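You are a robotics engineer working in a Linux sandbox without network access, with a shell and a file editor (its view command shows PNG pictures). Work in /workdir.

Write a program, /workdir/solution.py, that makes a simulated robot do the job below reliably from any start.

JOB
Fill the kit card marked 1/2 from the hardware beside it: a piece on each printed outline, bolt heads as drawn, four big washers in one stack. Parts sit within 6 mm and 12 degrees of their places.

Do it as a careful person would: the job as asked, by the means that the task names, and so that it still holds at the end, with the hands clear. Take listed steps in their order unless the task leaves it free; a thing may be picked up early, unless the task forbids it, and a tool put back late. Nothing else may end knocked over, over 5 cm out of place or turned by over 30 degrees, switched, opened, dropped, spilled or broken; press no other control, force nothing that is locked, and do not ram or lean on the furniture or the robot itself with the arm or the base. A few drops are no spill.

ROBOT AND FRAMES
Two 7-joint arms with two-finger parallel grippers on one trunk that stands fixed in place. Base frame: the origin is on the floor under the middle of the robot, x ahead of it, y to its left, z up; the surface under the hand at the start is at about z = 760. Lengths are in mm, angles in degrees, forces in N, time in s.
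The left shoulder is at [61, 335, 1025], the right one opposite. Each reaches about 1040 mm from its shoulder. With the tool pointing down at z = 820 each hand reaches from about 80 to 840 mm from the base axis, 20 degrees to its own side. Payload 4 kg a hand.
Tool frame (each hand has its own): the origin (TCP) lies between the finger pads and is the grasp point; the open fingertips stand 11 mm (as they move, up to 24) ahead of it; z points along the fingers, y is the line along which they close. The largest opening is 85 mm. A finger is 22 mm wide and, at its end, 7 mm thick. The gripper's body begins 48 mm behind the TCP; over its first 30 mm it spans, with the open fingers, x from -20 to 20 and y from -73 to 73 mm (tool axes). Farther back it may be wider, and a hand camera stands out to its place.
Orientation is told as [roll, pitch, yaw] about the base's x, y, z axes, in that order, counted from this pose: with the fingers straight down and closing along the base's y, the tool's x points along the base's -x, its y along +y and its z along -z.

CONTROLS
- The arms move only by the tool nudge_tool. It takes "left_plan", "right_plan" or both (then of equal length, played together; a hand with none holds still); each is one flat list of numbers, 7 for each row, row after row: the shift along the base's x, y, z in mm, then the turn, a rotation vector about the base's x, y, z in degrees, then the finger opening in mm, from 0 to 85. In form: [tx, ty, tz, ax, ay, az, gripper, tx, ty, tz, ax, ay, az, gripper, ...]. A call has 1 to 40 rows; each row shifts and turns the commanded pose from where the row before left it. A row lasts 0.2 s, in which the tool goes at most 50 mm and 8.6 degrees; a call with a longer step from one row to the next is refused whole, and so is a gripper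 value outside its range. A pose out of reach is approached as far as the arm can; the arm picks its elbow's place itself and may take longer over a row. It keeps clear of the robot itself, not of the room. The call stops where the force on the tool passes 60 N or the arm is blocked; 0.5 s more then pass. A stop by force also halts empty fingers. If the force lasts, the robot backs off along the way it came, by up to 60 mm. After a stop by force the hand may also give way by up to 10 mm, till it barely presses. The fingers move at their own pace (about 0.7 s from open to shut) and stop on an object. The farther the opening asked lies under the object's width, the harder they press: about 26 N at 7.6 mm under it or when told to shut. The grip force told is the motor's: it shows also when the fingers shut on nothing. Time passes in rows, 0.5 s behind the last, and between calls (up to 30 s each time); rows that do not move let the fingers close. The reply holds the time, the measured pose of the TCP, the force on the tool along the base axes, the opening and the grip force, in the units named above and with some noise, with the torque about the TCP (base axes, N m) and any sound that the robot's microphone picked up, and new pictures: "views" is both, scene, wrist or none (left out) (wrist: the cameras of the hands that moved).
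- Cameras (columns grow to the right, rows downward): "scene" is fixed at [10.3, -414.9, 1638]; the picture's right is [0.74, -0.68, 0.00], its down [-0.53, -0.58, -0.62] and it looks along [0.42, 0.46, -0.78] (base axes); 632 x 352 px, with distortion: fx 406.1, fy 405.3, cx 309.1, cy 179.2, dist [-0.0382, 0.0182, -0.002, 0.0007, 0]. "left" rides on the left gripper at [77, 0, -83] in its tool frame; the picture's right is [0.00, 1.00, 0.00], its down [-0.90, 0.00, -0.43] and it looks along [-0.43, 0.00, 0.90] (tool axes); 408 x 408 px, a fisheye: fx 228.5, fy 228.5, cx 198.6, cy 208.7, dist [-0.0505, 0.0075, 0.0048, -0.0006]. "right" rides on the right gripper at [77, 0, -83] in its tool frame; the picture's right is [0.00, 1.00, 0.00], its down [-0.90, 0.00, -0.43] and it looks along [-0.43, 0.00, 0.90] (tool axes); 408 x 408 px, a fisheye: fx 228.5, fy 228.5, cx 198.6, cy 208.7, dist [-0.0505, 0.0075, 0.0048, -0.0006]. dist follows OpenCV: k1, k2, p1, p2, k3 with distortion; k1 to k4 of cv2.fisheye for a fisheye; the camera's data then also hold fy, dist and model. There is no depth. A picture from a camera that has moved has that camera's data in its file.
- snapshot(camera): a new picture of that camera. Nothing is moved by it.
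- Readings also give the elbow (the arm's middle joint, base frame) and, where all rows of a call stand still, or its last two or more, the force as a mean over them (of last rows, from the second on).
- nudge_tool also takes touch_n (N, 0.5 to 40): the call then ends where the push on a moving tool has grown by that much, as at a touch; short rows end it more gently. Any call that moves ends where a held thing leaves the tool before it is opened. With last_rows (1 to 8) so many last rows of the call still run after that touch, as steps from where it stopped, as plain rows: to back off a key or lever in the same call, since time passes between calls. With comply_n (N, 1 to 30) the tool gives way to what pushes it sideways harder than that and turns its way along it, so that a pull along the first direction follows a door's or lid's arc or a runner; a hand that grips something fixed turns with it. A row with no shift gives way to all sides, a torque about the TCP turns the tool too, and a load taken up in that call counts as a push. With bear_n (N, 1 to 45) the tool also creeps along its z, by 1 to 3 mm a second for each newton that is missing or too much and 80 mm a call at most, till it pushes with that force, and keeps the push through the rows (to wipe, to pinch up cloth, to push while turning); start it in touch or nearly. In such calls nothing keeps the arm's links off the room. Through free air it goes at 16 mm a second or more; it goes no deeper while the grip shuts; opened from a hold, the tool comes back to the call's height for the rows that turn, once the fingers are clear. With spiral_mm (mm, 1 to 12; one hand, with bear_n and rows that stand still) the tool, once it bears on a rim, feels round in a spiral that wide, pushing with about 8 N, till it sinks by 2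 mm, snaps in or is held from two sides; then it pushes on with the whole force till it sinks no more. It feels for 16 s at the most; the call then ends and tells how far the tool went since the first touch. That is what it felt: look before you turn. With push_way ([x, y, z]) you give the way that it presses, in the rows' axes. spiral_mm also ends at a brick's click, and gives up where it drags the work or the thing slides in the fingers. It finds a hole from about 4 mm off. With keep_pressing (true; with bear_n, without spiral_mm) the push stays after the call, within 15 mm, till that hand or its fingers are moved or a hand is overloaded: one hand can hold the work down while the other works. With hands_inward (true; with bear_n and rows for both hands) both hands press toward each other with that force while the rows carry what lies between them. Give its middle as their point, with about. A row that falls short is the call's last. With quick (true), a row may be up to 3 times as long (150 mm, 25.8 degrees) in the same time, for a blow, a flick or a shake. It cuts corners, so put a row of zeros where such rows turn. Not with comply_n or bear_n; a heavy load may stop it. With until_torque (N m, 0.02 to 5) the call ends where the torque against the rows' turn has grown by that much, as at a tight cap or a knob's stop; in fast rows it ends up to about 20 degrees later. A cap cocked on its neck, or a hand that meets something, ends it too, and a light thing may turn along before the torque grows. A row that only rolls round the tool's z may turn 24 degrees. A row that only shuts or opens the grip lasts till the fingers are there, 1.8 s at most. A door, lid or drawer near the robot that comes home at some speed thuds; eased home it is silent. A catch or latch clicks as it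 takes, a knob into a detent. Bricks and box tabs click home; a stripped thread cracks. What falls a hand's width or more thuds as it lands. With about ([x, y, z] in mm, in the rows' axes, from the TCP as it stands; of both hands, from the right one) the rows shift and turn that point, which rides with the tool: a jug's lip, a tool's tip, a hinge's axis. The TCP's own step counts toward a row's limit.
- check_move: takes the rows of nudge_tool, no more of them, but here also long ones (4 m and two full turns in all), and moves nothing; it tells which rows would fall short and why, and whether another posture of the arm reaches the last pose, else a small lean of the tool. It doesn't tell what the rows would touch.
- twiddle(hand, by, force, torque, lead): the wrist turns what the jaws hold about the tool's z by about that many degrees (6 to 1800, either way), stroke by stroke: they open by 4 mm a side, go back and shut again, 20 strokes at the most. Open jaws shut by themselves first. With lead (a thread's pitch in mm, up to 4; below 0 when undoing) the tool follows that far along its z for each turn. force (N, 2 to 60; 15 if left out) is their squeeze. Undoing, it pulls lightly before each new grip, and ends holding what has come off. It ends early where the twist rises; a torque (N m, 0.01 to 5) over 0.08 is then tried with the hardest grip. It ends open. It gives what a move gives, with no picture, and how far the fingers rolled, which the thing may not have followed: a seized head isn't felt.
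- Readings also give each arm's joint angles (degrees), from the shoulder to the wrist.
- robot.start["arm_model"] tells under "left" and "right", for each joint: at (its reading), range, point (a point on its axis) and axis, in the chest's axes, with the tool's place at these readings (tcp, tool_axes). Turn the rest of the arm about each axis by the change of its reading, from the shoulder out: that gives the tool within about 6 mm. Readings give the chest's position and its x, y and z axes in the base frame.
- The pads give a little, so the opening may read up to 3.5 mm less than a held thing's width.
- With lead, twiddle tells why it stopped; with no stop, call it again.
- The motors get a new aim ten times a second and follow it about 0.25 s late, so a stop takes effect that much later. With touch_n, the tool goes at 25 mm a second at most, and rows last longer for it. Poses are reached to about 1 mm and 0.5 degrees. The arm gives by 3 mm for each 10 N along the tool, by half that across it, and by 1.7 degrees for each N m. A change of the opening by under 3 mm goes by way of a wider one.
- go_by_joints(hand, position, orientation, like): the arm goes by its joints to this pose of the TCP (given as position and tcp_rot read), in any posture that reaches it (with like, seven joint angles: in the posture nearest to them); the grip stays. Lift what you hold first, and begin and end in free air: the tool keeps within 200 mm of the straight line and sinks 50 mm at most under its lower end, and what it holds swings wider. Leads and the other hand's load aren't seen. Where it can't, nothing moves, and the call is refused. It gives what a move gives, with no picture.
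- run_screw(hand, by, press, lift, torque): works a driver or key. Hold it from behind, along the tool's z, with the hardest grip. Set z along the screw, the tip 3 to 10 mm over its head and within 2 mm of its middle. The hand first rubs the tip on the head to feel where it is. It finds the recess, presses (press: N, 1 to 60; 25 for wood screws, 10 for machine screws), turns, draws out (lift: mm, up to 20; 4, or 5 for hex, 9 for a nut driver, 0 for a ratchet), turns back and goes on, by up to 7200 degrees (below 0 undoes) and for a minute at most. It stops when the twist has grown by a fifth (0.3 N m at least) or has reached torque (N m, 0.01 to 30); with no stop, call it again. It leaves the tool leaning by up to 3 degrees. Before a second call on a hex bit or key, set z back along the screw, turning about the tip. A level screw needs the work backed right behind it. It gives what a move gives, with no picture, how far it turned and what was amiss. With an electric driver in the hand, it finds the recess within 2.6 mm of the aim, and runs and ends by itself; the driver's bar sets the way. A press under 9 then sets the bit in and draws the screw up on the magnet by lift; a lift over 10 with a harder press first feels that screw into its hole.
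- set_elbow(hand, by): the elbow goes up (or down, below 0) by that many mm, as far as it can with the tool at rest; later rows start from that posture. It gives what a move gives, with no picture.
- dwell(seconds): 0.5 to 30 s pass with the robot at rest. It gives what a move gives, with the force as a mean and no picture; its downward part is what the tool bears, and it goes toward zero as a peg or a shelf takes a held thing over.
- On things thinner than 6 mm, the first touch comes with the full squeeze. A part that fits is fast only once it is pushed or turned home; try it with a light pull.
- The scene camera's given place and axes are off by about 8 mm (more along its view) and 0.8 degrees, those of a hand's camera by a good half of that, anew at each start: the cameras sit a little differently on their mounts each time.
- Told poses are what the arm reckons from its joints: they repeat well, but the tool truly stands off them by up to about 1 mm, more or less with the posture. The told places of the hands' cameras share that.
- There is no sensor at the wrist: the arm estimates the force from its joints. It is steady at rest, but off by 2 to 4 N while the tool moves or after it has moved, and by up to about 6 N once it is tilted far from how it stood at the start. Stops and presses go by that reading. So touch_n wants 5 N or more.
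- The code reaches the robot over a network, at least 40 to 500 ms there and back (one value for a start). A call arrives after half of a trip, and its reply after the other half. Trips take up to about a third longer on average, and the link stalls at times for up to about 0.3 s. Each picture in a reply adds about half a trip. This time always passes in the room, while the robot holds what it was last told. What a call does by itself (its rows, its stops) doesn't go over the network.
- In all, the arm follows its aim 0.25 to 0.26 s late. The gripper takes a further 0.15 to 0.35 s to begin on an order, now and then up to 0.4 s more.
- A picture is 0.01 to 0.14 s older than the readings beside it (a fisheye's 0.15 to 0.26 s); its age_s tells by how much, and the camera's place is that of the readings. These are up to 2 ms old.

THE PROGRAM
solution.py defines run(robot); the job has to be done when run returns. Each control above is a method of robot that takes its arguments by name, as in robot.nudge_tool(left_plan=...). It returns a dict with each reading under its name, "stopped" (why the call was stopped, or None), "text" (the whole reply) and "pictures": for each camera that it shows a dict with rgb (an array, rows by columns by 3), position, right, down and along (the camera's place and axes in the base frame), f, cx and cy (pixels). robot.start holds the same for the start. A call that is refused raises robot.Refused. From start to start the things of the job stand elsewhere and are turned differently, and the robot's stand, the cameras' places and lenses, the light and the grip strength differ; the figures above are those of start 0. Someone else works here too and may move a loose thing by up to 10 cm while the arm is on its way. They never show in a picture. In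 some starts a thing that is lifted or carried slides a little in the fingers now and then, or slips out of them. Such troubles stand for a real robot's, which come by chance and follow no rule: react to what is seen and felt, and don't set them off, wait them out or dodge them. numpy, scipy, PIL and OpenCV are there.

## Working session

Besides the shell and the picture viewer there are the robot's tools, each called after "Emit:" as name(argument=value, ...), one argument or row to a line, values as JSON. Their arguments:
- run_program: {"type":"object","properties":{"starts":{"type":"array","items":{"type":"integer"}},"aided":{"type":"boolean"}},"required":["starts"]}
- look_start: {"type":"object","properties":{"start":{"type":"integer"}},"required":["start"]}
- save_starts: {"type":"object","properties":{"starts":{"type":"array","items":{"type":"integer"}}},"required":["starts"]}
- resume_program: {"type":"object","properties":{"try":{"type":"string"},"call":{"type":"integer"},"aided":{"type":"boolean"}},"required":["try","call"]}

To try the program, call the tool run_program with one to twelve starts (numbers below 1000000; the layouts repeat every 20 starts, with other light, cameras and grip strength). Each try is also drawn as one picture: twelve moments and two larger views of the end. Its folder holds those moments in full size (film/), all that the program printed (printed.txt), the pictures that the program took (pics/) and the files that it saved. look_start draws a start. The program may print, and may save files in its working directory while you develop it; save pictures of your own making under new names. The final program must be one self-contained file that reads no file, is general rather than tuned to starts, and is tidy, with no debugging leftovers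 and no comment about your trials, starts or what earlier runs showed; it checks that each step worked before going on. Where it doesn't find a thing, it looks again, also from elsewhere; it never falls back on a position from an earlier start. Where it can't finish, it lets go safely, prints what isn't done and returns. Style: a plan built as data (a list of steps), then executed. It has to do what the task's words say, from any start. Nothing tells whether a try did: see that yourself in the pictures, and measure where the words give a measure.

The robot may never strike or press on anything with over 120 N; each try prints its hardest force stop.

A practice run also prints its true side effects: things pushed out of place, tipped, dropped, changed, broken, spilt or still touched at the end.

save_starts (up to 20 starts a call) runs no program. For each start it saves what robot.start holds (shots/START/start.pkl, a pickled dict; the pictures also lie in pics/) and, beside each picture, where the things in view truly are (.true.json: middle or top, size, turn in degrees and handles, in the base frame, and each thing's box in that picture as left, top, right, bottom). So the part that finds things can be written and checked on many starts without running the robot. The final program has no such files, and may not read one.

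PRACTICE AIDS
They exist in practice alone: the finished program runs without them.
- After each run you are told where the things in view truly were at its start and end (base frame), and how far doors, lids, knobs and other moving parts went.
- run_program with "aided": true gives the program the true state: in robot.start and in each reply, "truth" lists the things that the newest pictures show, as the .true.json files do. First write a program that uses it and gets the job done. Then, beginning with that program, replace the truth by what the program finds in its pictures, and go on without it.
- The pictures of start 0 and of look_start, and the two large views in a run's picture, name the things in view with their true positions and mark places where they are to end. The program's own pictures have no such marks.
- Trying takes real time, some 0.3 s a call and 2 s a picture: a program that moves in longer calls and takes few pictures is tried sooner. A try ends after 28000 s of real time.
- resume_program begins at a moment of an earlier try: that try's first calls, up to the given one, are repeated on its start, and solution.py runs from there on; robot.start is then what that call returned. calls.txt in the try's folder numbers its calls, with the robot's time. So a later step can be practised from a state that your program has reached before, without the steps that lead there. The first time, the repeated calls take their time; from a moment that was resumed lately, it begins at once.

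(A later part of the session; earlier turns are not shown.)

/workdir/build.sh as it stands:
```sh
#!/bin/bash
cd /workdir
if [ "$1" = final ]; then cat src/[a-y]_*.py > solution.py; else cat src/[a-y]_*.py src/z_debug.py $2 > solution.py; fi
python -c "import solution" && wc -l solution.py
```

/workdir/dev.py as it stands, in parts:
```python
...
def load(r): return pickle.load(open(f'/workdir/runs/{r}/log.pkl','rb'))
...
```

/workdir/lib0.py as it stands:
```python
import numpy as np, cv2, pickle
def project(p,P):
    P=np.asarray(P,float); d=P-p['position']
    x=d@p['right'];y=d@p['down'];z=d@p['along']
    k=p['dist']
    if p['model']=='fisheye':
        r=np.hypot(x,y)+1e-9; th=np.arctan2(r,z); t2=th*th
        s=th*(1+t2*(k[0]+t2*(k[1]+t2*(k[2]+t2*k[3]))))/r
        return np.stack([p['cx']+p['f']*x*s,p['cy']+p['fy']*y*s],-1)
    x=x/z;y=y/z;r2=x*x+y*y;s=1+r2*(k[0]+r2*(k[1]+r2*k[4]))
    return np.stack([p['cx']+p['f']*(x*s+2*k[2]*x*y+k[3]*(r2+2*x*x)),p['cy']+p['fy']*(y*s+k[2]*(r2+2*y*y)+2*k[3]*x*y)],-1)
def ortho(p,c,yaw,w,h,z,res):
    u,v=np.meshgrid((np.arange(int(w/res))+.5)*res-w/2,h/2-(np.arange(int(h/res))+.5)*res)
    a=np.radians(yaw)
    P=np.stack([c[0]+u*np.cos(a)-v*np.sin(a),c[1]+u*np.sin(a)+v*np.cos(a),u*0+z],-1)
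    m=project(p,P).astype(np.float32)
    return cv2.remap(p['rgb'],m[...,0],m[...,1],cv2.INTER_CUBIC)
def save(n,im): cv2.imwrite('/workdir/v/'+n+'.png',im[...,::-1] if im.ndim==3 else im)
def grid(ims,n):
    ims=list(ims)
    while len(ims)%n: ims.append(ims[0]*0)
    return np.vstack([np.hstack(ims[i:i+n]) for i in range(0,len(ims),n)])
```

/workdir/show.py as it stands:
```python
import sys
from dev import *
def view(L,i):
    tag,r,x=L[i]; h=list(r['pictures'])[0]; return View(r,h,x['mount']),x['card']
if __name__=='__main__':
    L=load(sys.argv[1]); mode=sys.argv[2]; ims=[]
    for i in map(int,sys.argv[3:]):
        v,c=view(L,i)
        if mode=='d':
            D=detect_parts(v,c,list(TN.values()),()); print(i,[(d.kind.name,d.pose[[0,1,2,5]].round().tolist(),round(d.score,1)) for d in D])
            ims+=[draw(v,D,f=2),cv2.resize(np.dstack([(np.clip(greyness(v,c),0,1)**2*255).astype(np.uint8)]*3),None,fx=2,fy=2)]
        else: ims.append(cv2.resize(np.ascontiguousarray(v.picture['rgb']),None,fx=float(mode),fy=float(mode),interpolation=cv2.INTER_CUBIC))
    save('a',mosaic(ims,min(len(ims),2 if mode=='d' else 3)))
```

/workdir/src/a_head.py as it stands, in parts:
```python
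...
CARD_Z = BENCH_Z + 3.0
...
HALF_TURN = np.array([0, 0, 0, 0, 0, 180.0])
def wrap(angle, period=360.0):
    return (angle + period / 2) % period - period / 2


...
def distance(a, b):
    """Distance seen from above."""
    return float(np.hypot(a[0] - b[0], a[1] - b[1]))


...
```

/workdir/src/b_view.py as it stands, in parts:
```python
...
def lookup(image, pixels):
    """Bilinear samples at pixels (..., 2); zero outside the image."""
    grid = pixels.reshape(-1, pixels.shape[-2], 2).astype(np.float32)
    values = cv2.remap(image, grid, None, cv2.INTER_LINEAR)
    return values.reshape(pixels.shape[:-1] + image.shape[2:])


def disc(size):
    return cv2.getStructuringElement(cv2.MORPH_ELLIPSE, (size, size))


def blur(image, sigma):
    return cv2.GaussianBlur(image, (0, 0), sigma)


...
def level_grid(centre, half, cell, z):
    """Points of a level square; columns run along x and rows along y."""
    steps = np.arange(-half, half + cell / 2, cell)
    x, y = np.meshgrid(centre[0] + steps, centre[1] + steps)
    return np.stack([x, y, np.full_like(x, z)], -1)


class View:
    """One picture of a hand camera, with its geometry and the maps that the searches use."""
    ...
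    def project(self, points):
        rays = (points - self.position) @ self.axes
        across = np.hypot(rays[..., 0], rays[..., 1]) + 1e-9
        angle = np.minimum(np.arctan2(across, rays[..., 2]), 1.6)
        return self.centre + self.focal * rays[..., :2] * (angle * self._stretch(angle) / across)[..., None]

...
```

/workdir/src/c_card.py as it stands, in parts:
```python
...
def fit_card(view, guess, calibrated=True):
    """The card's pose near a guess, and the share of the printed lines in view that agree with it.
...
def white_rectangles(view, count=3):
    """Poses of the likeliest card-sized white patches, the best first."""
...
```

```bash
cd /workdir; sed -E 's/J \[.*//' runs/034_start73/out.txt | cut -c1-110 | sed -n 5,33p; python - <<'E'
from dev import *
from show import view
L=load('034_start73'); ims=[]
for i in (5,7,9):
    v,_=view(L,i)
    colour=v.colour; clear=v.clear; warmth = colour[..., 0] - colour[..., 2]
    grid = level_grid(v.position, 560, 4.0, CARD_Z); px=v.project(grid); clear=lookup(v.clear,px); colour=lookup(v.colour,px); warmth = colour[..., 0] - colour[..., 2]
    bright = np.percentile(colour[..., 2][clear > 0.5], 98)
    neutral = np.median(warmth[(clear > 0.5) & (colour[..., 2] > bright - 0.25)])
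    white = np.clip((colour[..., 2] - bright + 0.8) / 0.4, 0, 1) * (np.abs(warmth - neutral) < 0.22)
    print(np.exp(bright)-10,neutral)
    ims+=[np.ascontiguousarray(v.picture['rgb']),cv2.resize(np.dstack([(white*255).astype(np.uint8).T[::-1,::-1]]*3),(408,408))]
save('a',mosaic(ims[0::2]+ims[1::2],3))
E
```

```text
5 locate_card/look_from/look l 21.5 [368.5, 51.8, 910.1] [0.0, 0.0, -179.9] 
     fit_card ([397.8, 82.5, 789.7, 0.0, 0.0, 97.1], 0.00) 0.1s
     fit_card ([399.7, 62.8, 790.0, 0.0, 0.0, 277.0], 0.06) 0.1s
     fit_card ([383.2, 129.2, 743.0, 0.0, 0.0, 98.5], 0.00) 0.1s
     fit_card ([382.3, 127.1, 743.6, 0.0, 0.0, 273.1], 0.05) 0.1s
     fit_card ([411.4, -7.2, 779.0, 0.0, 0.0, 97.5], 0.00) 0.1s
     fit_card ([410.8, -7.6, 776.2, 0.0, 0.0, 277.0], 0.01) 0.1s
6 locate_card/look_from/look l 24.5 [367.7, 46.1, 910.2] [0.0, 0.0, -179.9] 
     fit_card ([401.8, 46.8, 790.1, 0.0, 0.0, 97.1], 0.01) 0.1s
     fit_card ([401.6, 45.7, 789.3, 0.0, 0.0, 277.0], 0.01) 0.1s
     fit_card ([394.7, 120.2, 778.2, 0.0, 0.0, 97.3], 0.01) 0.1s
     fit_card ([385.1, 124.6, 748.2, 0.0, 0.0, 272.5], 0.03) 0.1s
     fit_card ([413.7, 1.3, 764.5, 0.0, 0.0, 98.7], 0.07) 0.1s
     fit_card ([407.1, 1.5, 789.3, 0.0, 0.0, 277.1], 0.07) 0.1s
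7 locate_card/look_from/look l 29.2 [388.8, 37.2, 854.9] [0.0, -0.2, -100.1] 
     fit_card ([394.9, 61.9, 783.8, 0.0, 0.0, 97.3], 0.06) 0.1s
     fit_card ([391.0, 89.9, 783.7, 0.0, 0.0, 277.0], 0.00) 0.1s
     fit_card ([402.2, 2.4, 784.6, 0.0, 0.0, 97.5], 0.07) 0.1s
     fit_card ([403.9, -14.3, 783.6, 0.0, 0.0, 277.1], 0.00) 0.1s
     fit_card ([391.6, 120.6, 773.9, 0.0, 0.0, 97.3], 0.05) 0.1s
     fit_card ([392.5, 128.0, 739.0, 0.0, 0.0, 275.0], 0.00) 0.1s
8 locate_card/look_from/look l 32.2 [387.7, 30.3, 854.9] [0.0, -0.2, -100.2] 
     fit_card ([400.4, 46.2, 774.8, 0.0, 0.0, 97.4], 0.01) 0.1s
     fit_card ([395.3, 52.6, 783.3, 0.0, 0.0, 276.8], 0.01) 0.1s
     fit_card ([386.9, 113.4, 787.0, 0.0, 0.0, 97.0], 0.00) 0.1s
     fit_card ([397.0, 105.5, 771.0, 0.0, 0.0, 273.0], 0.00) 0.1s
     fit_card ([398.0, 1.6, 787.0, 0.0, 0.0, 94.5], 0.00) 0.1s
     fit_card ([396.0, 46.5, 783.5, 0.0, 0.0, 276.8], 0.00) 0.1s
9 locate_card/look_from/look l 37.1 [300.0, -0.5, 910.0] [0.1, 0.2, -179.8] 
255.00006 0.0
255.00006 0.0
255.00006 0.0
```

View /workdir/v/a.png

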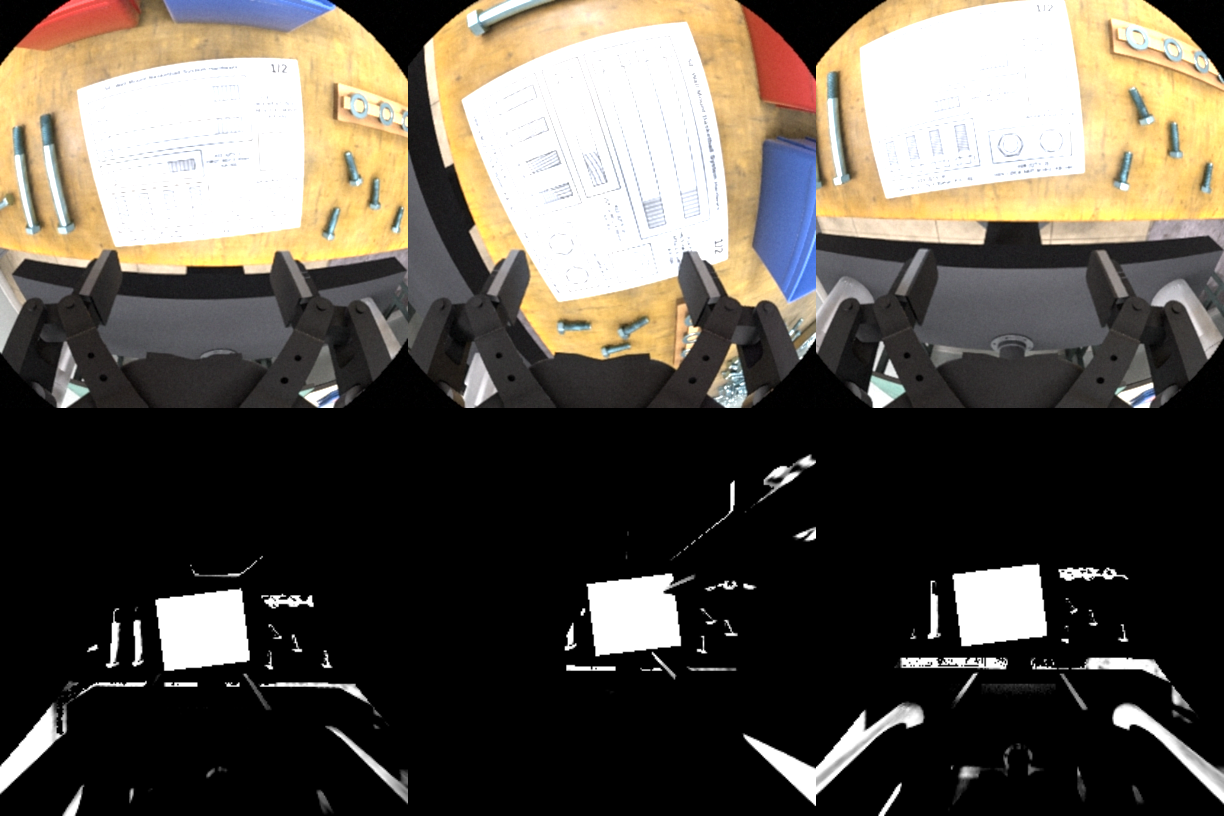

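```bash
cd /workdir; cat > t_lvl.py <<'E'
from dev import *
R={}
for d in sorted(glob.glob('/workdir/runs/0[123]*')):
    if '/034' in d: continue
    for h in ('left','right'):
        F=sorted(glob.glob(f'{d}/pics/*{h}.png'))[1:]
        if len(F)<12: continue
        im=cv2.imread(F[1 if h=='left' else 0])[:250].astype(float); b,g,r=np.moveaxis(im,-1,0)
        wood=(r>1.4*b)&(g>1.2*b)&(g>50); s=int(d.split('start')[1])
        R[s,h]=(np.median(g[wood]),np.percentile(g[80:225,110:280],85))
for h in('left','right'):
    A=np.array([v for k,v in R.items() if k[1]==h]); ok=A[:,1]<250; ratio=A[ok,1]/A[ok,0]
    E=np.where(ok,A[:,1],np.maximum(255,A[:,0]*np.median(ratio)))
    print(h,len(A),'ratio',np.percentile(ratio,[0,50,100]).round(2).tolist(),'level',np.percentile(E,[0,25,50,75,90]),np.sort(E)[-7:])
print(R[865505,'left'],R[865505,'right'])
E
python t_lvl.py
cat > t_gain.py <<'E'
from dev import *
import sys
def variant(v,name):
    un=cv2.morphologyEx(v.light, cv2.MORPH_CLOSE, disc(5)); ink=un-v.light
    if name=='old': return
    paper=(np.abs(v.colour[...,0]-v.colour[...,2])<0.35).astype(np.uint8)
    paper=cv2.erode(paper,disc(5))
    cap={'p4':0.4,'p1':0.1,'p05':0.05}.get(name)
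    if name=='sq': v.ink=blur(np.sqrt(np.minimum(ink,0.4)),1.0)*v.clear*paper
    else: v.ink=blur(np.minimum(ink,cap),1.0)*v.clear*paper
S={}
for d in sorted(glob.glob('/workdir/runs/0[12]*'))[int(sys.argv[1])::10]:
    if not os.path.exists(d+'/log.pkl'): continue
    L=pickle.load(open(d+'/log.pkl','rb'))
    for h in ('left','right'):
        I=[i for i,(t,r,_) in enumerate(L) if t.startswith('calibrate') and h in r['pictures']][:5]
        if len(I)<5: continue
        c=L[I[-1]+1][2]['card']; lvl=np.percentile(L[I[0]][1]['pictures'][h]['rgb'][80:225,110:280,1],85)
        if lvl>252: continue
        for level in (0,300,330):
            for n,i in enumerate(I[:2]):
                r=dict(L[i][1]); p=dict(r['pictures'][h]); r['pictures']={h:p}
                if level: p['rgb']=np.clip(p['rgb']*(level/lvl),0,255).astype(np.uint8)
                for name in ('old','p4','p1','sq'):
                    v=View(r,h,np.zeros(6)); variant(v,name); patch=next(white_rectangles(v))
                    f,sh=max([fit_card(v,g,False) for g in (patch,patch+HALF_TURN)],key=lambda f:f[1])
                    S.setdefault((level,h,n,name),[]).append(sh if distance(f,c)<20 and abs(wrap(f[5]-c[5]))<5 else -sh)
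pickle.dump(S,open(f'/tmp/g{sys.argv[1]}.pkl','wb'))
E
(OMP_NUM_THREADS=1 timeout 500 python t_gain.py 1 & OMP_NUM_THREADS=1 timeout 500 python t_gain.py 6; wait); python - <<'E'
import pickle,numpy as np
A,B=[pickle.load(open(f'/tmp/g{k}.pkl','rb')) for k in (1,6)]
for k in sorted(A): print(k,(np.array(A[k]+B.get(k,[]))*100).round().astype(int).tolist())
E
```

```text
left 79 ratio [1.52, 1.75, 1.94] level [173.  236.5 255.  261.  278.9] [280.3 287.3 290.8 290.8 294.3 296.1 303.1]
right 79 ratio [1.38, 1.69, 1.84] level [183.  235.5 248.  265.9 285.2] [287.9 289.6 293.  296.4 320.1 328.6 340.4]
(np.float64(173.0), np.float64(255.0)) (np.float64(201.0), np.float64(255.0))
(0, 'left', 0, 'old') [90, 94, 87, 94, 96, 91, 95]
(0, 'left', 0, 'p1') [90, 94, 87, 94, 96, 91, 95]
(0, 'left', 0, 'p4') [90, 94, 87, 94, 96, 91, 95]
(0, 'left', 0, 'sq') [90, 94, 87, 94, 96, 91, 95]
(0, 'left', 1, 'old') [92, 93, 97, 100, 73, 96, 86]
(0, 'left', 1, 'p1') [92, 93, 97, 100, 73, 96, 94]
(0, 'left', 1, 'p4') [92, 93, 97, 100, 73, 96, 86]
(0, 'left', 1, 'sq') [92, 93, 97, 100, 73, 96, 86]
(0, 'right', 0, 'old') [90, 92, 92, 82, 89, 86, 82, 83]
(0, 'right', 0, 'p1') [90, 92, 92, 82, 89, 86, 82, 83]
(0, 'right', 0, 'p4') [90, 92, 92, 82, 89, 86, 82, 83]
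(0, 'right', 0, 'sq') [90, 92, 92, 82, 89, 86, 82, 83]
(0, 'right', 1, 'old') [88, 83, 82, 82, 82, 81, 72, 61]
(0, 'right', 1, 'p1') [88, 83, 82, 80, 83, 81, 72, 61]
(0, 'right', 1, 'p4') [88, 83, 82, 82, 82, 81, 72, 61]
(0, 'right', 1, 'sq') [88, 83, 82, 82, 82, 81, 72, 61]
(300, 'left', 0, 'old') [78, 83, 78, 80, 69, 82, 84]
(300, 'left', 0, 'p1') [78, 83, 78, 81, 69, 82, 84]
(300, 'left', 0, 'p4') [78, 83, 78, 80, 69, 82, 84]
(300, 'left', 0, 'sq') [78, 83, 78, 81, 69, 82, 84]
(300, 'left', 1, 'old') [89, 89, 89, 68, 67, 94, 84]
(300, 'left', 1, 'p1') [89, 89, 94, 68, 67, 94, 84]
(300, 'left', 1, 'p4') [89, 89, 89, 68, 67, 94, 84]
(300, 'left', 1, 'sq') [89, 89, 94, 68, 67, 94, 84]
(300, 'right', 0, 'old') [74, 84, 91, 57, 92, 86, 76, 77]
(300, 'right', 0, 'p1') [74, 84, 91, 57, 90, 86, 76, 77]
(300, 'right', 0, 'p4') [74, 84, 91, 57, 92, 86, 76, 77]
(300, 'right', 0, 'sq') [74, 84, 91, 57, 92, 86, 76, 77]
(300, 'right', 1, 'old') [87, 80, 80, 64, 81, 67, 67, 63]
(300, 'right', 1, 'p1') [87, 80, 80, 64, 81, 67, 67, 63]
(300, 'right', 1, 'p4') [87, 80, 80, 64, 81, 67, 67, 63]
(300, 'right', 1, 'sq') [87, 80, 80, 64, 81, 67, 67, 63]
(330, 'left', 0, 'old') [13, 53, 56, -4, 9, 76, 38]
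(330, 'left', 0, 'p1') [42, 53, 56, 52, 9, 76, 38]
(330, 'left', 0, 'p4') [13, 53, 56, -4, 9, 76, 38]
(330, 'left', 0, 'sq') [42, 53, 55, 52, 13, 76, 38]
(330, 'left', 1, 'old') [78, 88, 82, 41, 47, 92, 73]
(330, 'left', 1, 'p1') [78, 88, 87, 41, 47, 92, 73]
(330, 'left', 1, 'p4') [78, 88, 82, 41, 47, 92, 73]
(330, 'left', 1, 'sq') [78, 88, 82, 41, 47, 92, 73]
(330, 'right', 0, 'old') [12, 71, 82, 37, 90, 56, 59, 71]
(330, 'right', 0, 'p1') [34, 71, 92, 37, 91, 56, 59, 71]
(330, 'right', 0, 'p4') [12, 71, 82, 37, 90, 56, 59, 71]
(330, 'right', 0, 'sq') [34, 71, 82, 37, 90, 74, 59, 71]
(330, 'right', 1, 'old') [81, 79, 77, 49, 74, 60, 47, 67]
(330, 'right', 1, 'p1') [81, 79, 77, 49, 74, 60, 47, 67]
(330, 'right', 1, 'p4') [81, 79, 77, 49, 74, 60, 47, 67]
(330, 'right', 1, 'sq') [81, 79, 77, 49, 74, 60, 47, 67]
```

```bash
cd /workdir; cat > t_gain2.py <<'E'
from dev import *
from show import view
import sys
def variant(v,cap,mask):
    ink=cv2.morphologyEx(v.light, cv2.MORPH_CLOSE, disc(5))-v.light
    paper=cv2.erode((np.abs(v.colour[...,0]-v.colour[...,2])<0.35).astype(np.uint8),disc(5)) if mask else 1
    v.ink=blur(np.minimum(ink,cap),1.0)*v.clear*paper
V=((0.4,0),(0.15,0),(0.1,0),(0.1,1))
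if sys.argv[1]=='a':
    L=load('034_start73')
    for i in (5,6,7,8):
        o=[]
        for cap,mask in V:
            v,_=view(L,i); variant(v,cap,mask); patch=next(white_rectangles(v))
            f,sh=max([fit_card(v,g,False) for g in (patch,patch+HALF_TURN)],key=lambda f:f[1]); o.append((f[[0,1,2,5]].round().tolist(),round(sh,2)))
        print(i,patch[[0,1,5]],o, fit_card(v,np.array([397,53,763,0,0,277.]),False))
E
python t_gain2.py a
```

```text
5 [397.6  56.4  96. ] [([400.0, 63.0, 790.0, 277.0], 0.06), ([400.0, 63.0, 790.0, 277.0], 0.06), ([400.0, 63.0, 790.0, 277.0], 0.06), ([396.0, 55.0, 762.0, 277.0], 0.09)] (array([402.1,  42.9, 789.8,   0. ,   0. , 277. ]), 0.01020408163265306)
6 [396.4  54.7  96. ] [([402.0, 47.0, 790.0, 97.0], 0.01), ([400.0, 55.0, 790.0, 277.0], 0.05), ([400.0, 55.0, 790.0, 277.0], 0.02), ([397.0, 50.0, 762.0, 277.0], 0.01)] (array([396.7,  49.5, 762.1,   0. ,   0. , 277.2]), 0.01020408163265306)
7 [394.4  53.7  96. ] [([395.0, 62.0, 784.0, 97.0], 0.06), ([394.0, 62.0, 763.0, 277.0], 0.15), ([394.0, 62.0, 763.0, 277.0], 0.15), ([394.0, 62.0, 763.0, 277.0], 0.15)] (array([394. ,  61.6, 762.6,   0. ,   0. , 277. ]), 0.1326530612244898)
8 [393.   50.9  96. ] [([400.0, 46.0, 775.0, 97.0], 0.01), ([400.0, 46.0, 775.0, 97.0], 0.01), ([400.0, 46.0, 775.0, 97.0], 0.01), ([395.0, 53.0, 783.0, 277.0], 0.01)] (array([395.3,  52.6, 783.2,   0. ,   0. , 277. ]), 0.01020408163265306)
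```

```bash
cd /workdir; ./build.sh final; cp solution.py final_v3.py; diff final_v2.py final_v3.py; awk 'length>120{print FILENAME": "FNR": "length}' solution.py; grep -n -i -E "pickle|open\(|debug|trial|INJECT|truth|_after" solution.py
```

```text
1374 solution.py
637a638,642
> def is_metal(views, card, part):
>     """False where the edges that fit the part are only those of the card and its print."""
>     return any((greyness(view, card)[silhouette(view, part) > 0] > 1).mean() > 0.15 for view in views)
> 
> 
1100c1105
<         """Bring the card's pose up to date, from a second picture where this one shows too little."""
---
>         """Bring the card's pose up to date, from further pictures where this one shows too little."""
1102,1104c1107,1110
<         if card is None:
<             over = np.r_[self.card[:2] + 30 * heading(arm.aim[5]), BENCH_Z + 130, 0, 0, arm.aim[5]]
<             card = find_card(arm.look(arm.within_reach(over), stride=30), self.card, needed=0.35)
---
>         for height in (130, 90):
>             if card is None:
>                 over = np.r_[self.card[:2] + 30 * heading(arm.aim[5]), BENCH_Z + height, 0, 0, arm.aim[5]]
>                 card = find_card(arm.look(arm.within_reach(over), stride=30), self.card, needed=0.35)
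1113,1114c1119,1121
<         for place in places + SEARCH_PLACES:
<             view = self.look_from(arm, CALIBRATION_SPOTS[0], place)
---
>         high, low = CALIBRATION_SPOTS[:2]
>         for spot, place in [*itertools.product((high, low), places), *itertools.product([high], SEARCH_PLACES)]:
>             view = self.look_from(arm, spot, place)
1203c1210,1211
<                 self.record(slot, confirm_part(showing, self.drawn(slot), 8))
---
>                 seen = confirm_part(showing, self.drawn(slot), 8)
>                 self.record(slot, seen if seen and is_metal(showing, self.card, seen) else None)
```

Emit:
run_program(
  starts=[120341,231459,342560,453672,564784,675896,786907,897013,908129,119235],
)

```text
start 120341: the program ran to its end; ended at 495 s after 189 calls; force stops 0; side effects: none; picture: runs/035_start120341/film.png
truly, at the start (base frame, mm): pivot hardware card middle [427.0, -96.0, 761.0], turned 98.0 degrees; thick pivot bolt middle [435.0, 75.0, 770.0], turned 3.0 degrees; thick pivot bolt middle [399.0, 173.0, 770.0], turned 19.0 degrees; handle bolt middle [382.0, 296.0, 768.0], turned 171.0 degrees; stubby bolt middle [355.0, -287.0, 768.0], turned -11.0 degrees; stubby bolt middle [365.0, -339.0, 768.0], turned 17.0 degrees; stubby bolt middle [368.0, -392.0, 768.0], turned 16.0 degrees; stubby bolt middle [454.0, -327.0, 768.0], turned 13.0 degrees; big lock nut middle [484.0, -459.0, 768.0], turned -91.0 degrees; big lock nut middle [426.0, -379.0, 768.0], turned 19.0 degrees; big washer middle [545.0, -316.0, 781.0], turned -89.0 degrees; big washer middle [546.0, -366.0, 781.0], turned -89.0 degrees; big washer middle [547.0, -416.0, 781.0], turned -89.0 degrees; big washer middle [548.0, -466.0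, 781.0], turned -89.0 degrees; washer strip middle [546.0, -391.0, 770.0], turned -89.0 degrees; thin long bolt middle [701.0, -590.0, 780.0], turned -42.0 degrees
truly, at the end (base frame, mm): pivot hardware card middle [427.0, -96.0, 761.0], turned 98.0 degrees; thick pivot bolt middle [401.0, -122.0, 773.0], turned 98.0 degrees; thick pivot bolt middle [367.0, -127.0, 773.0], turned 98.0 degrees; handle bolt middle [441.0, -144.0, 770.0], turned 98.0 degrees; stubby bolt middle [482.0, -94.0, 770.0], turned -172.0 degrees; stubby bolt middle [490.0, -151.0, 770.0], turned -172.0 degrees; stubby bolt middle [494.0, -179.0, 770.0], turned -171.0 degrees; stubby bolt middle [485.0, -122.0, 770.0], turned -173.0 degrees; big lock nut middle [482.0, -44.0, 771.0], turned -81.0 degrees; big lock nut middle [475.0, -4.0, 771.0], turned 38.0 degrees; big washer middle [416.0, -8.0, 764.0], turned -82.0 degrees; big washer middle [416.0, -8.0, 767.0], turned -93.0 degrees; big washer middle [416.0, -8.0, 770.0], turned -82.0 degrees; big washer middle [416.0, -8.0, 773.0], turned -82.0 degrees; washer strip middle [546.0, -391.0, 770.0], turned -89.0 degrees; battery fan vanes middle [739.0, 192.0, 1025.0], turned to 0.0 degrees (shut 0.0, open 180.0)
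truly, parts that move: battery fan vanes turns from 0 (shut) to 180 (open) degrees: 0 at the start, 0 to 0 on the way, 0 at the end
The card is filled.

start 231459: the program ran to its end; ended at 535 s after 193 calls; force stops 0; side effects: none; picture: runs/035_start231459/film.png
truly, at the start (base frame, mm): pivot hardware card middle [473.0, -13.0, 761.0], turned -90.0 degrees; thick pivot bolt middle [430.0, 162.0, 770.0], turned -166.0 degrees; thick pivot bolt middle [480.0, 235.0, 770.0], turned -2.0 degrees; handle bolt middle [421.0, 360.0, 768.0], turned -119.0 degrees; stubby bolt middle [407.0, -170.0, 768.0], turned 0.0 degrees; stubby bolt middle [498.0, -278.0, 768.0], turned 35.0 degrees; stubby bolt middle [427.0, -249.0, 768.0], turned 5.0 degrees; stubby bolt middle [496.0, -204.0, 768.0], turned 6.0 degrees; big lock nut middle [434.0, -372.0, 768.0], turned -160.0 degrees; big lock nut middle [420.0, -323.0, 768.0], turned -32.0 degrees; big washer middle [580.0, -211.0, 781.0], turned -92.0 degrees; big washer middle [578.0, -261.0, 781.0], turned -92.0 degrees; big washer middle [575.0, -311.0, 781.0], turned -92.0 degrees; big washer middle [573.0, -361.0, 781.0], turned -92.0 degrees; washer strip middle [577.0, -286.0, 770.0], turned -92.0 degrees; reject bin middle [740.0, 125.0, 805.0], turned 90.0 degrees
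truly, at the end (base frame, mm): pivot hardware card middle [473.0, -13.0, 761.0], turned -90.0 degrees; thick pivot bolt middle [537.0, 11.0, 773.0], turned -90.0 degrees; thick pivot bolt middle [502.0, 11.0, 773.0], turned -90.0 degrees; handle bolt middle [465.0, 39.0, 770.0], turned -90.0 degrees; stubby bolt middle [420.0, -8.0, 770.0], turned 0.0 degrees; stubby bolt middle [419.0, 22.0, 770.0], turned 0.0 degrees; stubby bolt middle [419.0, 51.0, 770.0], turned 1.0 degrees; stubby bolt middle [419.0, 79.0, 770.0], turned 0.0 degrees; big lock nut middle [414.0, -98.0, 771.0], turned -150.0 degrees; big lock nut middle [412.0, -57.0, 771.0], turned -29.0 degrees; big washer middle [473.0, -99.0, 764.0], turned -89.0 degrees; big washer middle [473.0, -99.0, 767.0], turned -89.0 degrees; big washer middle [473.0, -99.0, 770.0], turned -89.0 degrees; big washer middle [473.0, -99.0, 773.0], turned -89.0 degrees; washer strip middle [577.0, -286.0, 770.0], turned -92.0 degrees; battery fan vanes middle [789.0, 292.0, 1025.0], turned to 0.0 degrees (shut 0.0, open 180.0)
truly, parts that move: battery fan vanes turns from 0 (shut) to 180 (open) degrees: 0 at the start, 0 to 0 on the way, 0 at the end
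The card is filled.

start 342560: the program ran to its end; ended at 511 s after 189 calls; force stops 0; side effects: none; picture: runs/035_start342560/film.png
truly, at the start (base frame, mm): pivot hardware card middle [514.0, -2.0, 761.0], turned -86.0 degrees; thick pivot bolt middle [485.0, 175.0, 770.0], turned 3.0 degrees; thick pivot bolt middle [480.0, 235.0, 770.0], turned -2.0 degrees; handle bolt middle [477.0, 370.0, 768.0], turned -24.0 degrees; stubby bolt middle [403.0, -187.0, 768.0], turned -11.0 degrees; stubby bolt middle [451.0, -230.0, 768.0], turned 8.0 degrees; stubby bolt middle [408.0, -305.0, 768.0], turned 4.0 degrees; stubby bolt middle [470.0, -171.0, 768.0], turned 28.0 degrees; big lock nut middle [532.0, -242.0, 768.0], turned 164.0 degrees; big lock nut middle [494.0, -390.0, 768.0], turned 37.0 degrees; big washer middle [603.0, -187.0, 781.0], turned -91.0 degrees; big washer middle [603.0, -237.0, 781.0], turned -91.0 degrees; big washer middle [602.0, -287.0, 781.0], turned -91.0 degrees; big washer middle [601.0, -337.0, 781.0], turned -91.0 degrees; washer strip middle [602.0, -262.0, 770.0], turned -91.0 degrees; battery fan vanes middle [789.0, 292.0, 1025.0], turned to 0.0 degrees (shut 0.0, open 180.0)
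truly, at the end (base frame, mm): pivot hardware card middle [514.0, -2.0, 761.0], turned -86.0 degrees; thick pivot bolt middle [575.0, 24.0, 773.0], turned -86.0 degrees; thick pivot bolt middle [540.0, 23.0, 773.0], turned -86.0 degrees; handle bolt middle [501.0, 47.0, 770.0], turned -86.0 degrees; stubby bolt middle [455.0, 56.0, 770.0], turned 4.0 degrees; stubby bolt middle [456.0, 29.0, 770.0], turned 4.0 degrees; stubby bolt middle [459.0, -1.0, 770.0], turned 4.0 degrees; stubby bolt middle [454.0, 86.0, 770.0], turned 4.0 degrees; big lock nut middle [456.0, -50.0, 771.0], turned 154.0 degrees; big lock nut middle [457.0, -91.0, 771.0], turned 34.0 degrees; big washer middle [518.0, -90.0, 764.0], turned -86.0 degrees; big washer middle [518.0, -90.0, 767.0], turned -86.0 degrees; big washer middle [518.0, -90.0, 770.0], turned -86.0 degrees; big washer middle [518.0, -90.0, 773.0], turned -86.0 degrees; washer strip middle [602.0, -262.0, 770.0], turned -91.0 degrees; battery fan vanes middle [789.0, 292.0, 1025.0], turned to 0.0 degrees (shut 0.0, open 180.0)
truly, parts that move: battery fan vanes turns from 0 (shut) to 180 (open) degrees: 0 at the start, 0 to 0 on the way, 0 at the end
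The card is filled.

start 453672: the program ran to its end; ended at 498 s after 189 calls; force stops 0; side effects: none; picture: runs/035_start453672/film.png
truly, at the start (base frame, mm): pivot hardware card middle [354.0, 84.0, 761.0], turned -94.0 degrees; thick pivot bolt middle [335.0, 275.0, 770.0], turned 3.0 degrees; thick pivot bolt middle [330.0, 335.0, 770.0], turned -2.0 degrees; handle bolt middle [346.0, 438.0, 768.0], turned 24.0 degrees; stubby bolt middle [242.0, -74.0, 768.0], turned -8.0 degrees; stubby bolt middle [279.0, -122.0, 768.0], turned 23.0 degrees; stubby bolt middle [319.0, -185.0, 768.0], turned -25.0 degrees; stubby bolt middle [347.0, -80.0, 768.0], turned 46.0 degrees; big lock nut middle [403.0, -270.0, 768.0], turned 18.0 degrees; big lock nut middle [388.0, -142.0, 768.0], turned 15.0 degrees; big washer middle [459.0, -110.0, 781.0], turned -87.0 degrees; big washer middle [462.0, -160.0, 781.0], turned -87.0 degrees; big washer middle [464.0, -210.0, 781.0], turned -87.0 degrees; big washer middle [467.0, -260.0, 781.0], turned -87.0 degrees; battery fan vanes middle [639.0, 392.0, 1025.0], turned to 0.0 degrees (shut 0.0, open 180.0); washer strip middle [463.0, -185.0, 770.0], turned -87.0 degrees
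truly, at the end (base frame, mm): pivot hardware card middle [354.0, 84.0, 761.0], turned -94.0 degrees; thick pivot bolt middle [418.0, 104.0, 773.0], turned -94.0 degrees; thick pivot bolt middle [384.0, 107.0, 773.0], turned -94.0 degrees; handle bolt middle [347.0, 136.0, 770.0], turned -94.0 degrees; stubby bolt middle [305.0, 150.0, 770.0], turned -4.0 degrees; stubby bolt middle [303.0, 121.0, 770.0], turned -4.0 degrees; stubby bolt middle [300.0, 93.0, 770.0], turned -4.0 degrees; stubby bolt middle [307.0, 179.0, 770.0], turned -4.0 degrees; big lock nut middle [286.0, 3.0, 771.0], turned 26.0 degrees; big lock nut middle [289.0, 44.0, 771.0], turned 27.0 degrees; big washer middle [346.0, -3.0, 764.0], turned -95.0 degrees; big washer middle [346.0, -4.0, 767.0], turned -94.0 degrees; big washer middle [346.0, -4.0, 773.0], turned -90.0 degrees; battery fan vanes middle [639.0, 392.0, 1025.0], turned to 0.0 degrees (shut 0.0, open 180.0); washer strip middle [463.0, -185.0, 770.0], turned -87.0 degrees; battery fan middle [612.0, 424.0, 959.0], turned 40.0 degrees
truly, parts that move: battery fan vanes turns from 0 (shut) to 180 (open) degrees: 0 at the start, 0 to 0 on the way, 0 at the end
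The card is filled.

start 564784: the program ran to its end; ended at 533 s after 193 calls; force stops 0; side effects: none; picture: runs/035_start564784/film.png
truly, at the start (base frame, mm): pivot hardware card middle [339.0, -113.0, 761.0], turned -91.0 degrees; thick pivot bolt middle [335.0, 75.0, 770.0], turned 3.0 degrees; thick pivot bolt middle [330.0, 135.0, 770.0], turned -2.0 degrees; handle bolt middle [341.0, 235.0, 768.0], turned 160.0 degrees; stubby bolt middle [253.0, -272.0, 768.0], turned -20.0 degrees; stubby bolt middle [275.0, -338.0, 768.0], turned 5.0 degrees; stubby bolt middle [283.0, -408.0, 768.0], turned -3.0 degrees; stubby bolt middle [329.0, -276.0, 768.0], turned 20.0 degrees; big lock nut middle [355.0, -347.0, 768.0], turned 153.0 degrees; big lock nut middle [245.0, -470.0, 768.0], turned 38.0 degrees; big washer middle [453.0, -312.0, 781.0], turned -87.0 degrees; big washer middle [455.0, -362.0, 781.0], turned -87.0 degrees; big washer middle [458.0, -412.0, 781.0], turned -87.0 degrees; big washer middle [460.0, -462.0, 781.0], turned -87.0 degrees; washer strip middle [456.0, -387.0, 770.0], turned -87.0 degrees; reject bin middle [590.0, 25.0, 805.0], turned 90.0 degrees
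truly, at the end (base frame, mm): pivot hardware card middle [339.0, -113.0, 761.0], turned -91.0 degrees; thick pivot bolt middle [403.0, -92.0, 773.0], turned -91.0 degrees; thick pivot bolt middle [367.0, -91.0, 773.0], turned -91.0 degrees; handle bolt middle [332.0, -64.0, 770.0], turned -91.0 degrees; stubby bolt middle [285.0, -107.0, 770.0], turned -1.0 degrees; stubby bolt middle [287.0, -50.0, 770.0], turned -1.0 degrees; stubby bolt middle [286.0, -77.0, 770.0], turned -1.0 degrees; stubby bolt middle [288.0, -20.0, 770.0], turned -1.0 degrees; big lock nut middle [278.0, -156.0, 771.0], turned 149.0 degrees; big lock nut middle [277.0, -197.0, 771.0], turned 89.0 degrees; big washer middle [335.0, -202.0, 764.0], turned -91.0 degrees; big washer middle [335.0, -202.0, 767.0], turned -91.0 degrees; big washer middle [335.0, -202.0, 770.0], turned -91.0 degrees; big washer middle [335.0, -202.0, 773.0], turned -91.0 degrees; battery fan vanes middle [639.0, 192.0, 1025.0], turned to 0.0 degrees (shut 0.0, open 180.0); washer strip middle [456.0, -387.0, 770.0], turned -87.0 degrees
truly, parts that move: battery fan vanes turns from 0 (shut) to 180 (open) degrees: 0 at the start, 0 to 0 on the way, 0 at the end
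The card is filled.

start 675896: the program ran to its end; ended at 491 s after 193 calls; force stops 0; side effects: none; picture: runs/035_start675896/film.png
truly, at the start (base frame, mm): pivot hardware card middle [452.0, -63.0, 761.0], turned -90.0 degrees; thick pivot bolt middle [406.0, 120.0, 770.0], turned -5.0 degrees; thick pivot bolt middle [430.0, 185.0, 770.0], turned -2.0 degrees; handle bolt middle [473.0, 345.0, 768.0], turned -31.0 degrees; stubby bolt middle [342.0, -222.0, 768.0], turned -11.0 degrees; stubby bolt middle [349.0, -276.0, 768.0], turned 17.0 degrees; stubby bolt middle [458.0, -298.0, 768.0], turned -30.0 degrees; stubby bolt middle [415.0, -222.0, 768.0], turned 17.0 degrees; big lock nut middle [415.0, -445.0, 768.0], turned 59.0 degrees; big lock nut middle [385.0, -381.0, 768.0], turned -164.0 degrees; big washer middle [542.0, -273.0, 781.0], turned -94.0 degrees; big washer middle [538.0, -323.0, 781.0], turned -94.0 degrees; big washer middle [534.0, -373.0, 781.0], turned -94.0 degrees; big washer middle [530.0, -423.0, 781.0], turned -94.0 degrees; washer strip middle [536.0, -348.0, 770.0], turned -94.0 degrees; thin long bolt middle [701.0, -540.0, 780.0], turned -42.0 degrees
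truly, at the end (base frame, mm): pivot hardware card middle [452.0, -63.0, 761.0], turned -90.0 degrees; thick pivot bolt middle [514.0, -42.0, 773.0], turned -91.0 degrees; thick pivot bolt middle [480.0, -40.0, 773.0], turned -90.0 degrees; handle bolt middle [442.0, -13.0, 770.0], turned -91.0 degrees; stubby bolt middle [399.0, 29.0, 770.0], turned 0.0 degrees; stubby bolt middle [399.0, -28.0, 770.0], turned 0.0 degrees; stubby bolt middle [398.0, 1.0, 770.0], turned -1.0 degrees; stubby bolt middle [398.0, -57.0, 770.0], turned 0.0 degrees; big lock nut middle [390.0, -148.0, 771.0], turned 90.0 degrees; big lock nut middle [389.0, -104.0, 771.0], turned -150.0 degrees; big washer middle [449.0, -152.0, 764.0], turned -83.0 degrees; big washer middle [449.0, -152.0, 767.0], turned -75.0 degrees; big washer middle [449.0, -151.0, 770.0], turned -90.0 degrees; big washer middle [449.0, -152.0, 773.0], turned -76.0 degrees; washer strip middle [536.0, -348.0, 770.0], turned -94.0 degrees; battery fan vanes middle [739.0, 242.0, 1025.0], turned to 0.0 degrees (shut 0.0, open 180.0)
truly, parts that move: battery fan vanes turns from 0 (shut) to 180 (open) degrees: 0 at the start, 0 to 0 on the way, 0 at the end
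The card is filled.

start 786907: the program ran to its end; ended at 489 s after 190 calls; force stops 0; side effects: none; picture: runs/035_start786907/film.png
truly, at the start (base frame, mm): pivot hardware card middle [444.0, 37.0, 761.0], turned -100.0 degrees; thick pivot bolt middle [435.0, 225.0, 770.0], turned 3.0 degrees; thick pivot bolt middle [430.0, 285.0, 770.0], turned -2.0 degrees; handle bolt middle [453.0, 400.0, 768.0], turned -112.0 degrees; stubby bolt middle [367.0, -135.0, 768.0], turned -11.0 degrees; stubby bolt middle [452.0, -234.0, 768.0], turned -2.0 degrees; stubby bolt middle [354.0, -196.0, 768.0], turned -27.0 degrees; stubby bolt middle [470.0, -167.0, 768.0], turned 21.0 degrees; big lock nut middle [492.0, -337.0, 768.0], turned -67.0 degrees; big lock nut middle [435.0, -281.0, 768.0], turned 61.0 degrees; big washer middle [556.0, -160.0, 781.0], turned -90.0 degrees; big washer middle [555.0, -210.0, 781.0], turned -90.0 degrees; big washer middle [555.0, -260.0, 781.0], turned -90.0 degrees; big washer middle [555.0, -310.0, 781.0], turned -90.0 degrees; washer strip middle [555.0, -235.0, 770.0], turned -90.0 degrees; reject bin middle [690.0, 175.0, 805.0], turned 90.0 degrees
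truly, at the end (base frame, mm): pivot hardware card middle [444.0, 37.0, 761.0], turned -100.0 degrees; thick pivot bolt middle [510.0, 50.0, 773.0], turned -100.0 degrees; thick pivot bolt middle [475.0, 57.0, 773.0], turned -99.0 degrees; handle bolt middle [444.0, 88.0, 770.0], turned -100.0 degrees; stubby bolt middle [406.0, 138.0, 770.0], turned -10.0 degrees; stubby bolt middle [391.0, 51.0, 770.0], turned -10.0 degrees; stubby bolt middle [395.0, 79.0, 770.0], turned -10.0 degrees; stubby bolt middle [400.0, 109.0, 770.0], turned -10.0 degrees; big lock nut middle [369.0, -36.0, 771.0], turned -100.0 degrees; big lock nut middle [376.0, 5.0, 771.0], turned 81.0 degrees; big washer middle [427.0, -48.0, 764.0], turned -100.0 degrees; big washer middle [427.0, -48.0, 773.0], turned -100.0 degrees; washer strip middle [555.0, -235.0, 770.0], turned -90.0 degrees; battery fan vanes middle [738.0, 342.0, 1025.0], turned to 0.0 degrees (shut 0.0, open 180.0); battery fan middle [712.0, 374.0, 959.0], turned 40.0 degrees; rusty small nut middle [675.0, 195.0, 769.0], turned 135.0 degrees
truly, parts that move: battery fan vanes turns from 0 (shut) to 180 (open) degrees: 0 at the start, 0 to 0 on the way, 0 at the end; battery fan speed dial turns from 0 (shut) to 120 (open) degrees: 0 at the start, 0 to 0 on the way, 0 at the end
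The card is filled.

start 897013: the program ran to its end; ended at 484 s after 189 calls; force stops 0; side effects: none; picture: runs/035_start897013/film.png
truly, at the start (base frame, mm): pivot hardware card middle [397.0, 53.0, 761.0], turned -83.0 degrees; thick pivot bolt middle [385.0, 225.0, 770.0], turned 3.0 degrees; thick pivot bolt middle [380.0, 285.0, 770.0], turned -2.0 degrees; handle bolt middle [339.0, 374.0, 768.0], turned 109.0 degrees; stubby bolt middle [320.0, -126.0, 768.0], turned -8.0 degrees; stubby bolt middle [365.0, -196.0, 768.0], turned 11.0 degrees; stubby bolt middle [323.0, -279.0, 768.0], turned -3.0 degrees; stubby bolt middle [396.0, -138.0, 768.0], turned 32.0 degrees; big lock nut middle [411.0, -343.0, 768.0], turned 117.0 degrees; big lock nut middle [332.0, -354.0, 768.0], turned 50.0 degrees; big washer middle [473.0, -127.0, 781.0], turned -88.0 degrees; big washer middle [475.0, -177.0, 781.0], turned -88.0 degrees; big washer middle [476.0, -227.0, 781.0], turned -88.0 degrees; big washer middle [477.0, -277.0, 781.0], turned -88.0 degrees; thin long bolt middle [693.0, -421.0, 815.0], turned 109.0 degrees; thin long bolt middle [651.0, -440.0, 780.0], turned -42.0 degrees
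truly, at the end (base frame, mm): pivot hardware card middle [397.0, 53.0, 761.0], turned -82.0 degrees; thick pivot bolt middle [457.0, 83.0, 773.0], turned -83.0 degrees; thick pivot bolt middle [421.0, 79.0, 773.0], turned -83.0 degrees; handle bolt middle [381.0, 100.0, 770.0], turned -83.0 degrees; stubby bolt middle [335.0, 106.0, 770.0], turned 8.0 degrees; stubby bolt middle [339.0, 79.0, 770.0], turned 7.0 degrees; stubby bolt middle [342.0, 51.0, 770.0], turned 7.0 degrees; stubby bolt middle [332.0, 137.0, 770.0], turned 7.0 degrees; big lock nut middle [341.0, 1.0, 771.0], turned 98.0 degrees; big lock nut middle [347.0, -40.0, 771.0], turned 37.0 degrees; big washer middle [406.0, -34.0, 764.0], turned -82.0 degrees; big washer middle [406.0, -34.0, 767.0], turned -82.0 degrees; big washer middle [406.0, -34.0, 770.0], turned -82.0 degrees; big washer middle [406.0, -34.0, 773.0], turned -82.0 degrees; washer strip middle [475.0, -202.0, 770.0], turned -88.0 degrees; battery fan vanes middle [688.0, 342.0, 1025.0], turned to 0.0 degrees (shut 0.0, open 180.0)
truly, parts that move: battery fan vanes turns from 0 (shut) to 180 (open) degrees: 0 at the start, 0 to 0 on the way, 0 at the end
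The card is filled.

start 908129: the program ran to its end; ended at 473 s after 189 calls; force stops 0; side effects: none; picture: runs/035_start908129/film.png
truly, at the start (base frame, mm): pivot hardware card middle [336.0, -5.0, 761.0], turned -88.0 degrees; thick pivot bolt middle [341.0, 167.0, 770.0], turned 3.0 degrees; thick pivot bolt middle [330.0, 235.0, 770.0], turned -2.0 degrees; handle bolt middle [365.0, 340.0, 768.0], turned 100.0 degrees; stubby bolt middle [269.0, -170.0, 768.0], turned 1.0 degrees; stubby bolt middle [345.0, -240.0, 768.0], turned -17.0 degrees; stubby bolt middle [248.0, -268.0, 768.0], turned 8.0 degrees; stubby bolt middle [357.0, -187.0, 768.0], turned 8.0 degrees; big lock nut middle [261.0, -363.0, 768.0], turned -178.0 degrees; big lock nut middle [468.0, -436.0, 768.0], turned -103.0 degrees; big washer middle [458.0, -217.0, 781.0], turned -96.0 degrees; big washer middle [452.0, -267.0, 781.0], turned -96.0 degrees; big washer middle [447.0, -317.0, 781.0], turned -96.0 degrees; big washer middle [441.0, -366.0, 781.0], turned -96.0 degrees; battery fan vanes middle [639.0, 292.0, 1025.0], turned to 0.0 degrees (shut 0.0, open 180.0); washer strip middle [450.0, -292.0, 770.0], turned -96.0 degrees
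truly, at the end (base frame, mm): pivot hardware card middle [336.0, -5.0, 761.0], turned -88.0 degrees; thick pivot bolt middle [399.0, 21.0, 773.0], turned -88.0 degrees; thick pivot bolt middle [364.0, 21.0, 773.0], turned -88.0 degrees; handle bolt middle [327.0, 45.0, 770.0], turned -88.0 degrees; stubby bolt middle [280.0, 86.0, 770.0], turned 2.0 degrees; stubby bolt middle [281.0, 27.0, 770.0], turned 2.0 degrees; stubby bolt middle [283.0, -2.0, 770.0], turned 2.0 degrees; stubby bolt middle [279.0, 56.0, 770.0], turned 2.0 degrees; big lock nut middle [277.0, -50.0, 771.0], turned 151.0 degrees; big lock nut middle [277.0, -93.0, 771.0], turned -88.0 degrees; big washer middle [337.0, -91.0, 764.0], turned -88.0 degrees; big washer middle [337.0, -91.0, 767.0], turned -88.0 degrees; big washer middle [337.0, -91.0, 773.0], turned -88.0 degrees; battery fan vanes middle [639.0, 292.0, 1025.0], turned to 0.0 degrees (shut 0.0, open 180.0); washer strip middle [450.0, -292.0, 770.0], turned -96.0 degrees; battery fan middle [612.0, 324.0, 959.0], turned 40.0 degrees
truly, parts that move: battery fan vanes turns from 0 (shut) to 180 (open) degrees: 0 at the start, 0 to 0 on the way, 0 at the end
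The card is filled.

start 119235: the program ran to its end; ended at 522 s after 189 calls; force stops 0; side effects: none; picture: runs/035_start119235/film.png
truly, at the start (base frame, mm): pivot hardware card middle [445.0, -90.0, 761.0], turned -86.0 degrees; thick pivot bolt middle [444.0, 70.0, 770.0], turned 21.0 degrees; thick pivot bolt middle [430.0, 135.0, 770.0], turned -2.0 degrees; handle bolt middle [454.0, 242.0, 768.0], turned 144.0 degrees; stubby bolt middle [381.0, -286.0, 768.0], turned 4.0 degrees; stubby bolt middle [414.0, -346.0, 768.0], turned -6.0 degrees; stubby bolt middle [383.0, -395.0, 768.0], turned -2.0 degrees; stubby bolt middle [454.0, -268.0, 768.0], turned 22.0 degrees; big lock nut middle [459.0, -435.0, 768.0], turned -129.0 degrees; big lock nut middle [325.0, -359.0, 768.0], turned 115.0 degrees; big washer middle [542.0, -275.0, 781.0], turned -85.0 degrees; big washer middle [546.0, -325.0, 781.0], turned -85.0 degrees; big washer middle [550.0, -375.0, 781.0], turned -85.0 degrees; big washer middle [554.0, -425.0, 781.0], turned -85.0 degrees; battery fan vanes middle [739.0, 192.0, 1025.0], turned to 0.0 degrees (shut 0.0, open 180.0); reject bin middle [690.0, 25.0, 805.0], turned 90.0 degrees
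truly, at the end (base frame, mm): pivot hardware card middle [445.0, -90.0, 761.0], turned -86.0 degrees; thick pivot bolt middle [507.0, -63.0, 773.0], turned -86.0 degrees; thick pivot bolt middle [472.0, -65.0, 773.0], turned -86.0 degrees; handle bolt middle [434.0, -42.0, 770.0], turned -86.0 degrees; stubby bolt middle [386.0, -30.0, 770.0], turned 4.0 degrees; stubby bolt middle [389.0, -60.0, 770.0], turned 4.0 degrees; stubby bolt middle [391.0, -88.0, 770.0], turned 4.0 degrees; stubby bolt middle [385.0, -2.0, 770.0], turned 4.0 degrees; big lock nut middle [391.0, -180.0, 771.0], turned -145.0 degrees; big lock nut middle [388.0, -138.0, 771.0], turned 94.0 degrees; big washer middle [449.0, -177.0, 764.0], turned -86.0 degrees; big washer middle [449.0, -177.0, 767.0], turned -86.0 degrees; big washer middle [449.0, -177.0, 770.0], turned -86.0 degrees; big washer middle [449.0, -177.0, 773.0], turned -87.0 degrees; washer strip middle [548.0, -350.0, 770.0], turned -85.0 degrees; battery fan vanes middle [739.0, 192.0, 1025.0], turned to 0.0 degrees (shut 0.0, open 180.0)
truly, parts that move: battery fan vanes turns from 0 (shut) to 180 (open) degrees: 0 at the start, 0 to 0 on the way, 0 at the end; battery fan speed dial turns from 0 (shut) to 120 (open) degrees: 0 at the start, 0 to 0 on the way, 0 at the end
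The card is filled.
```

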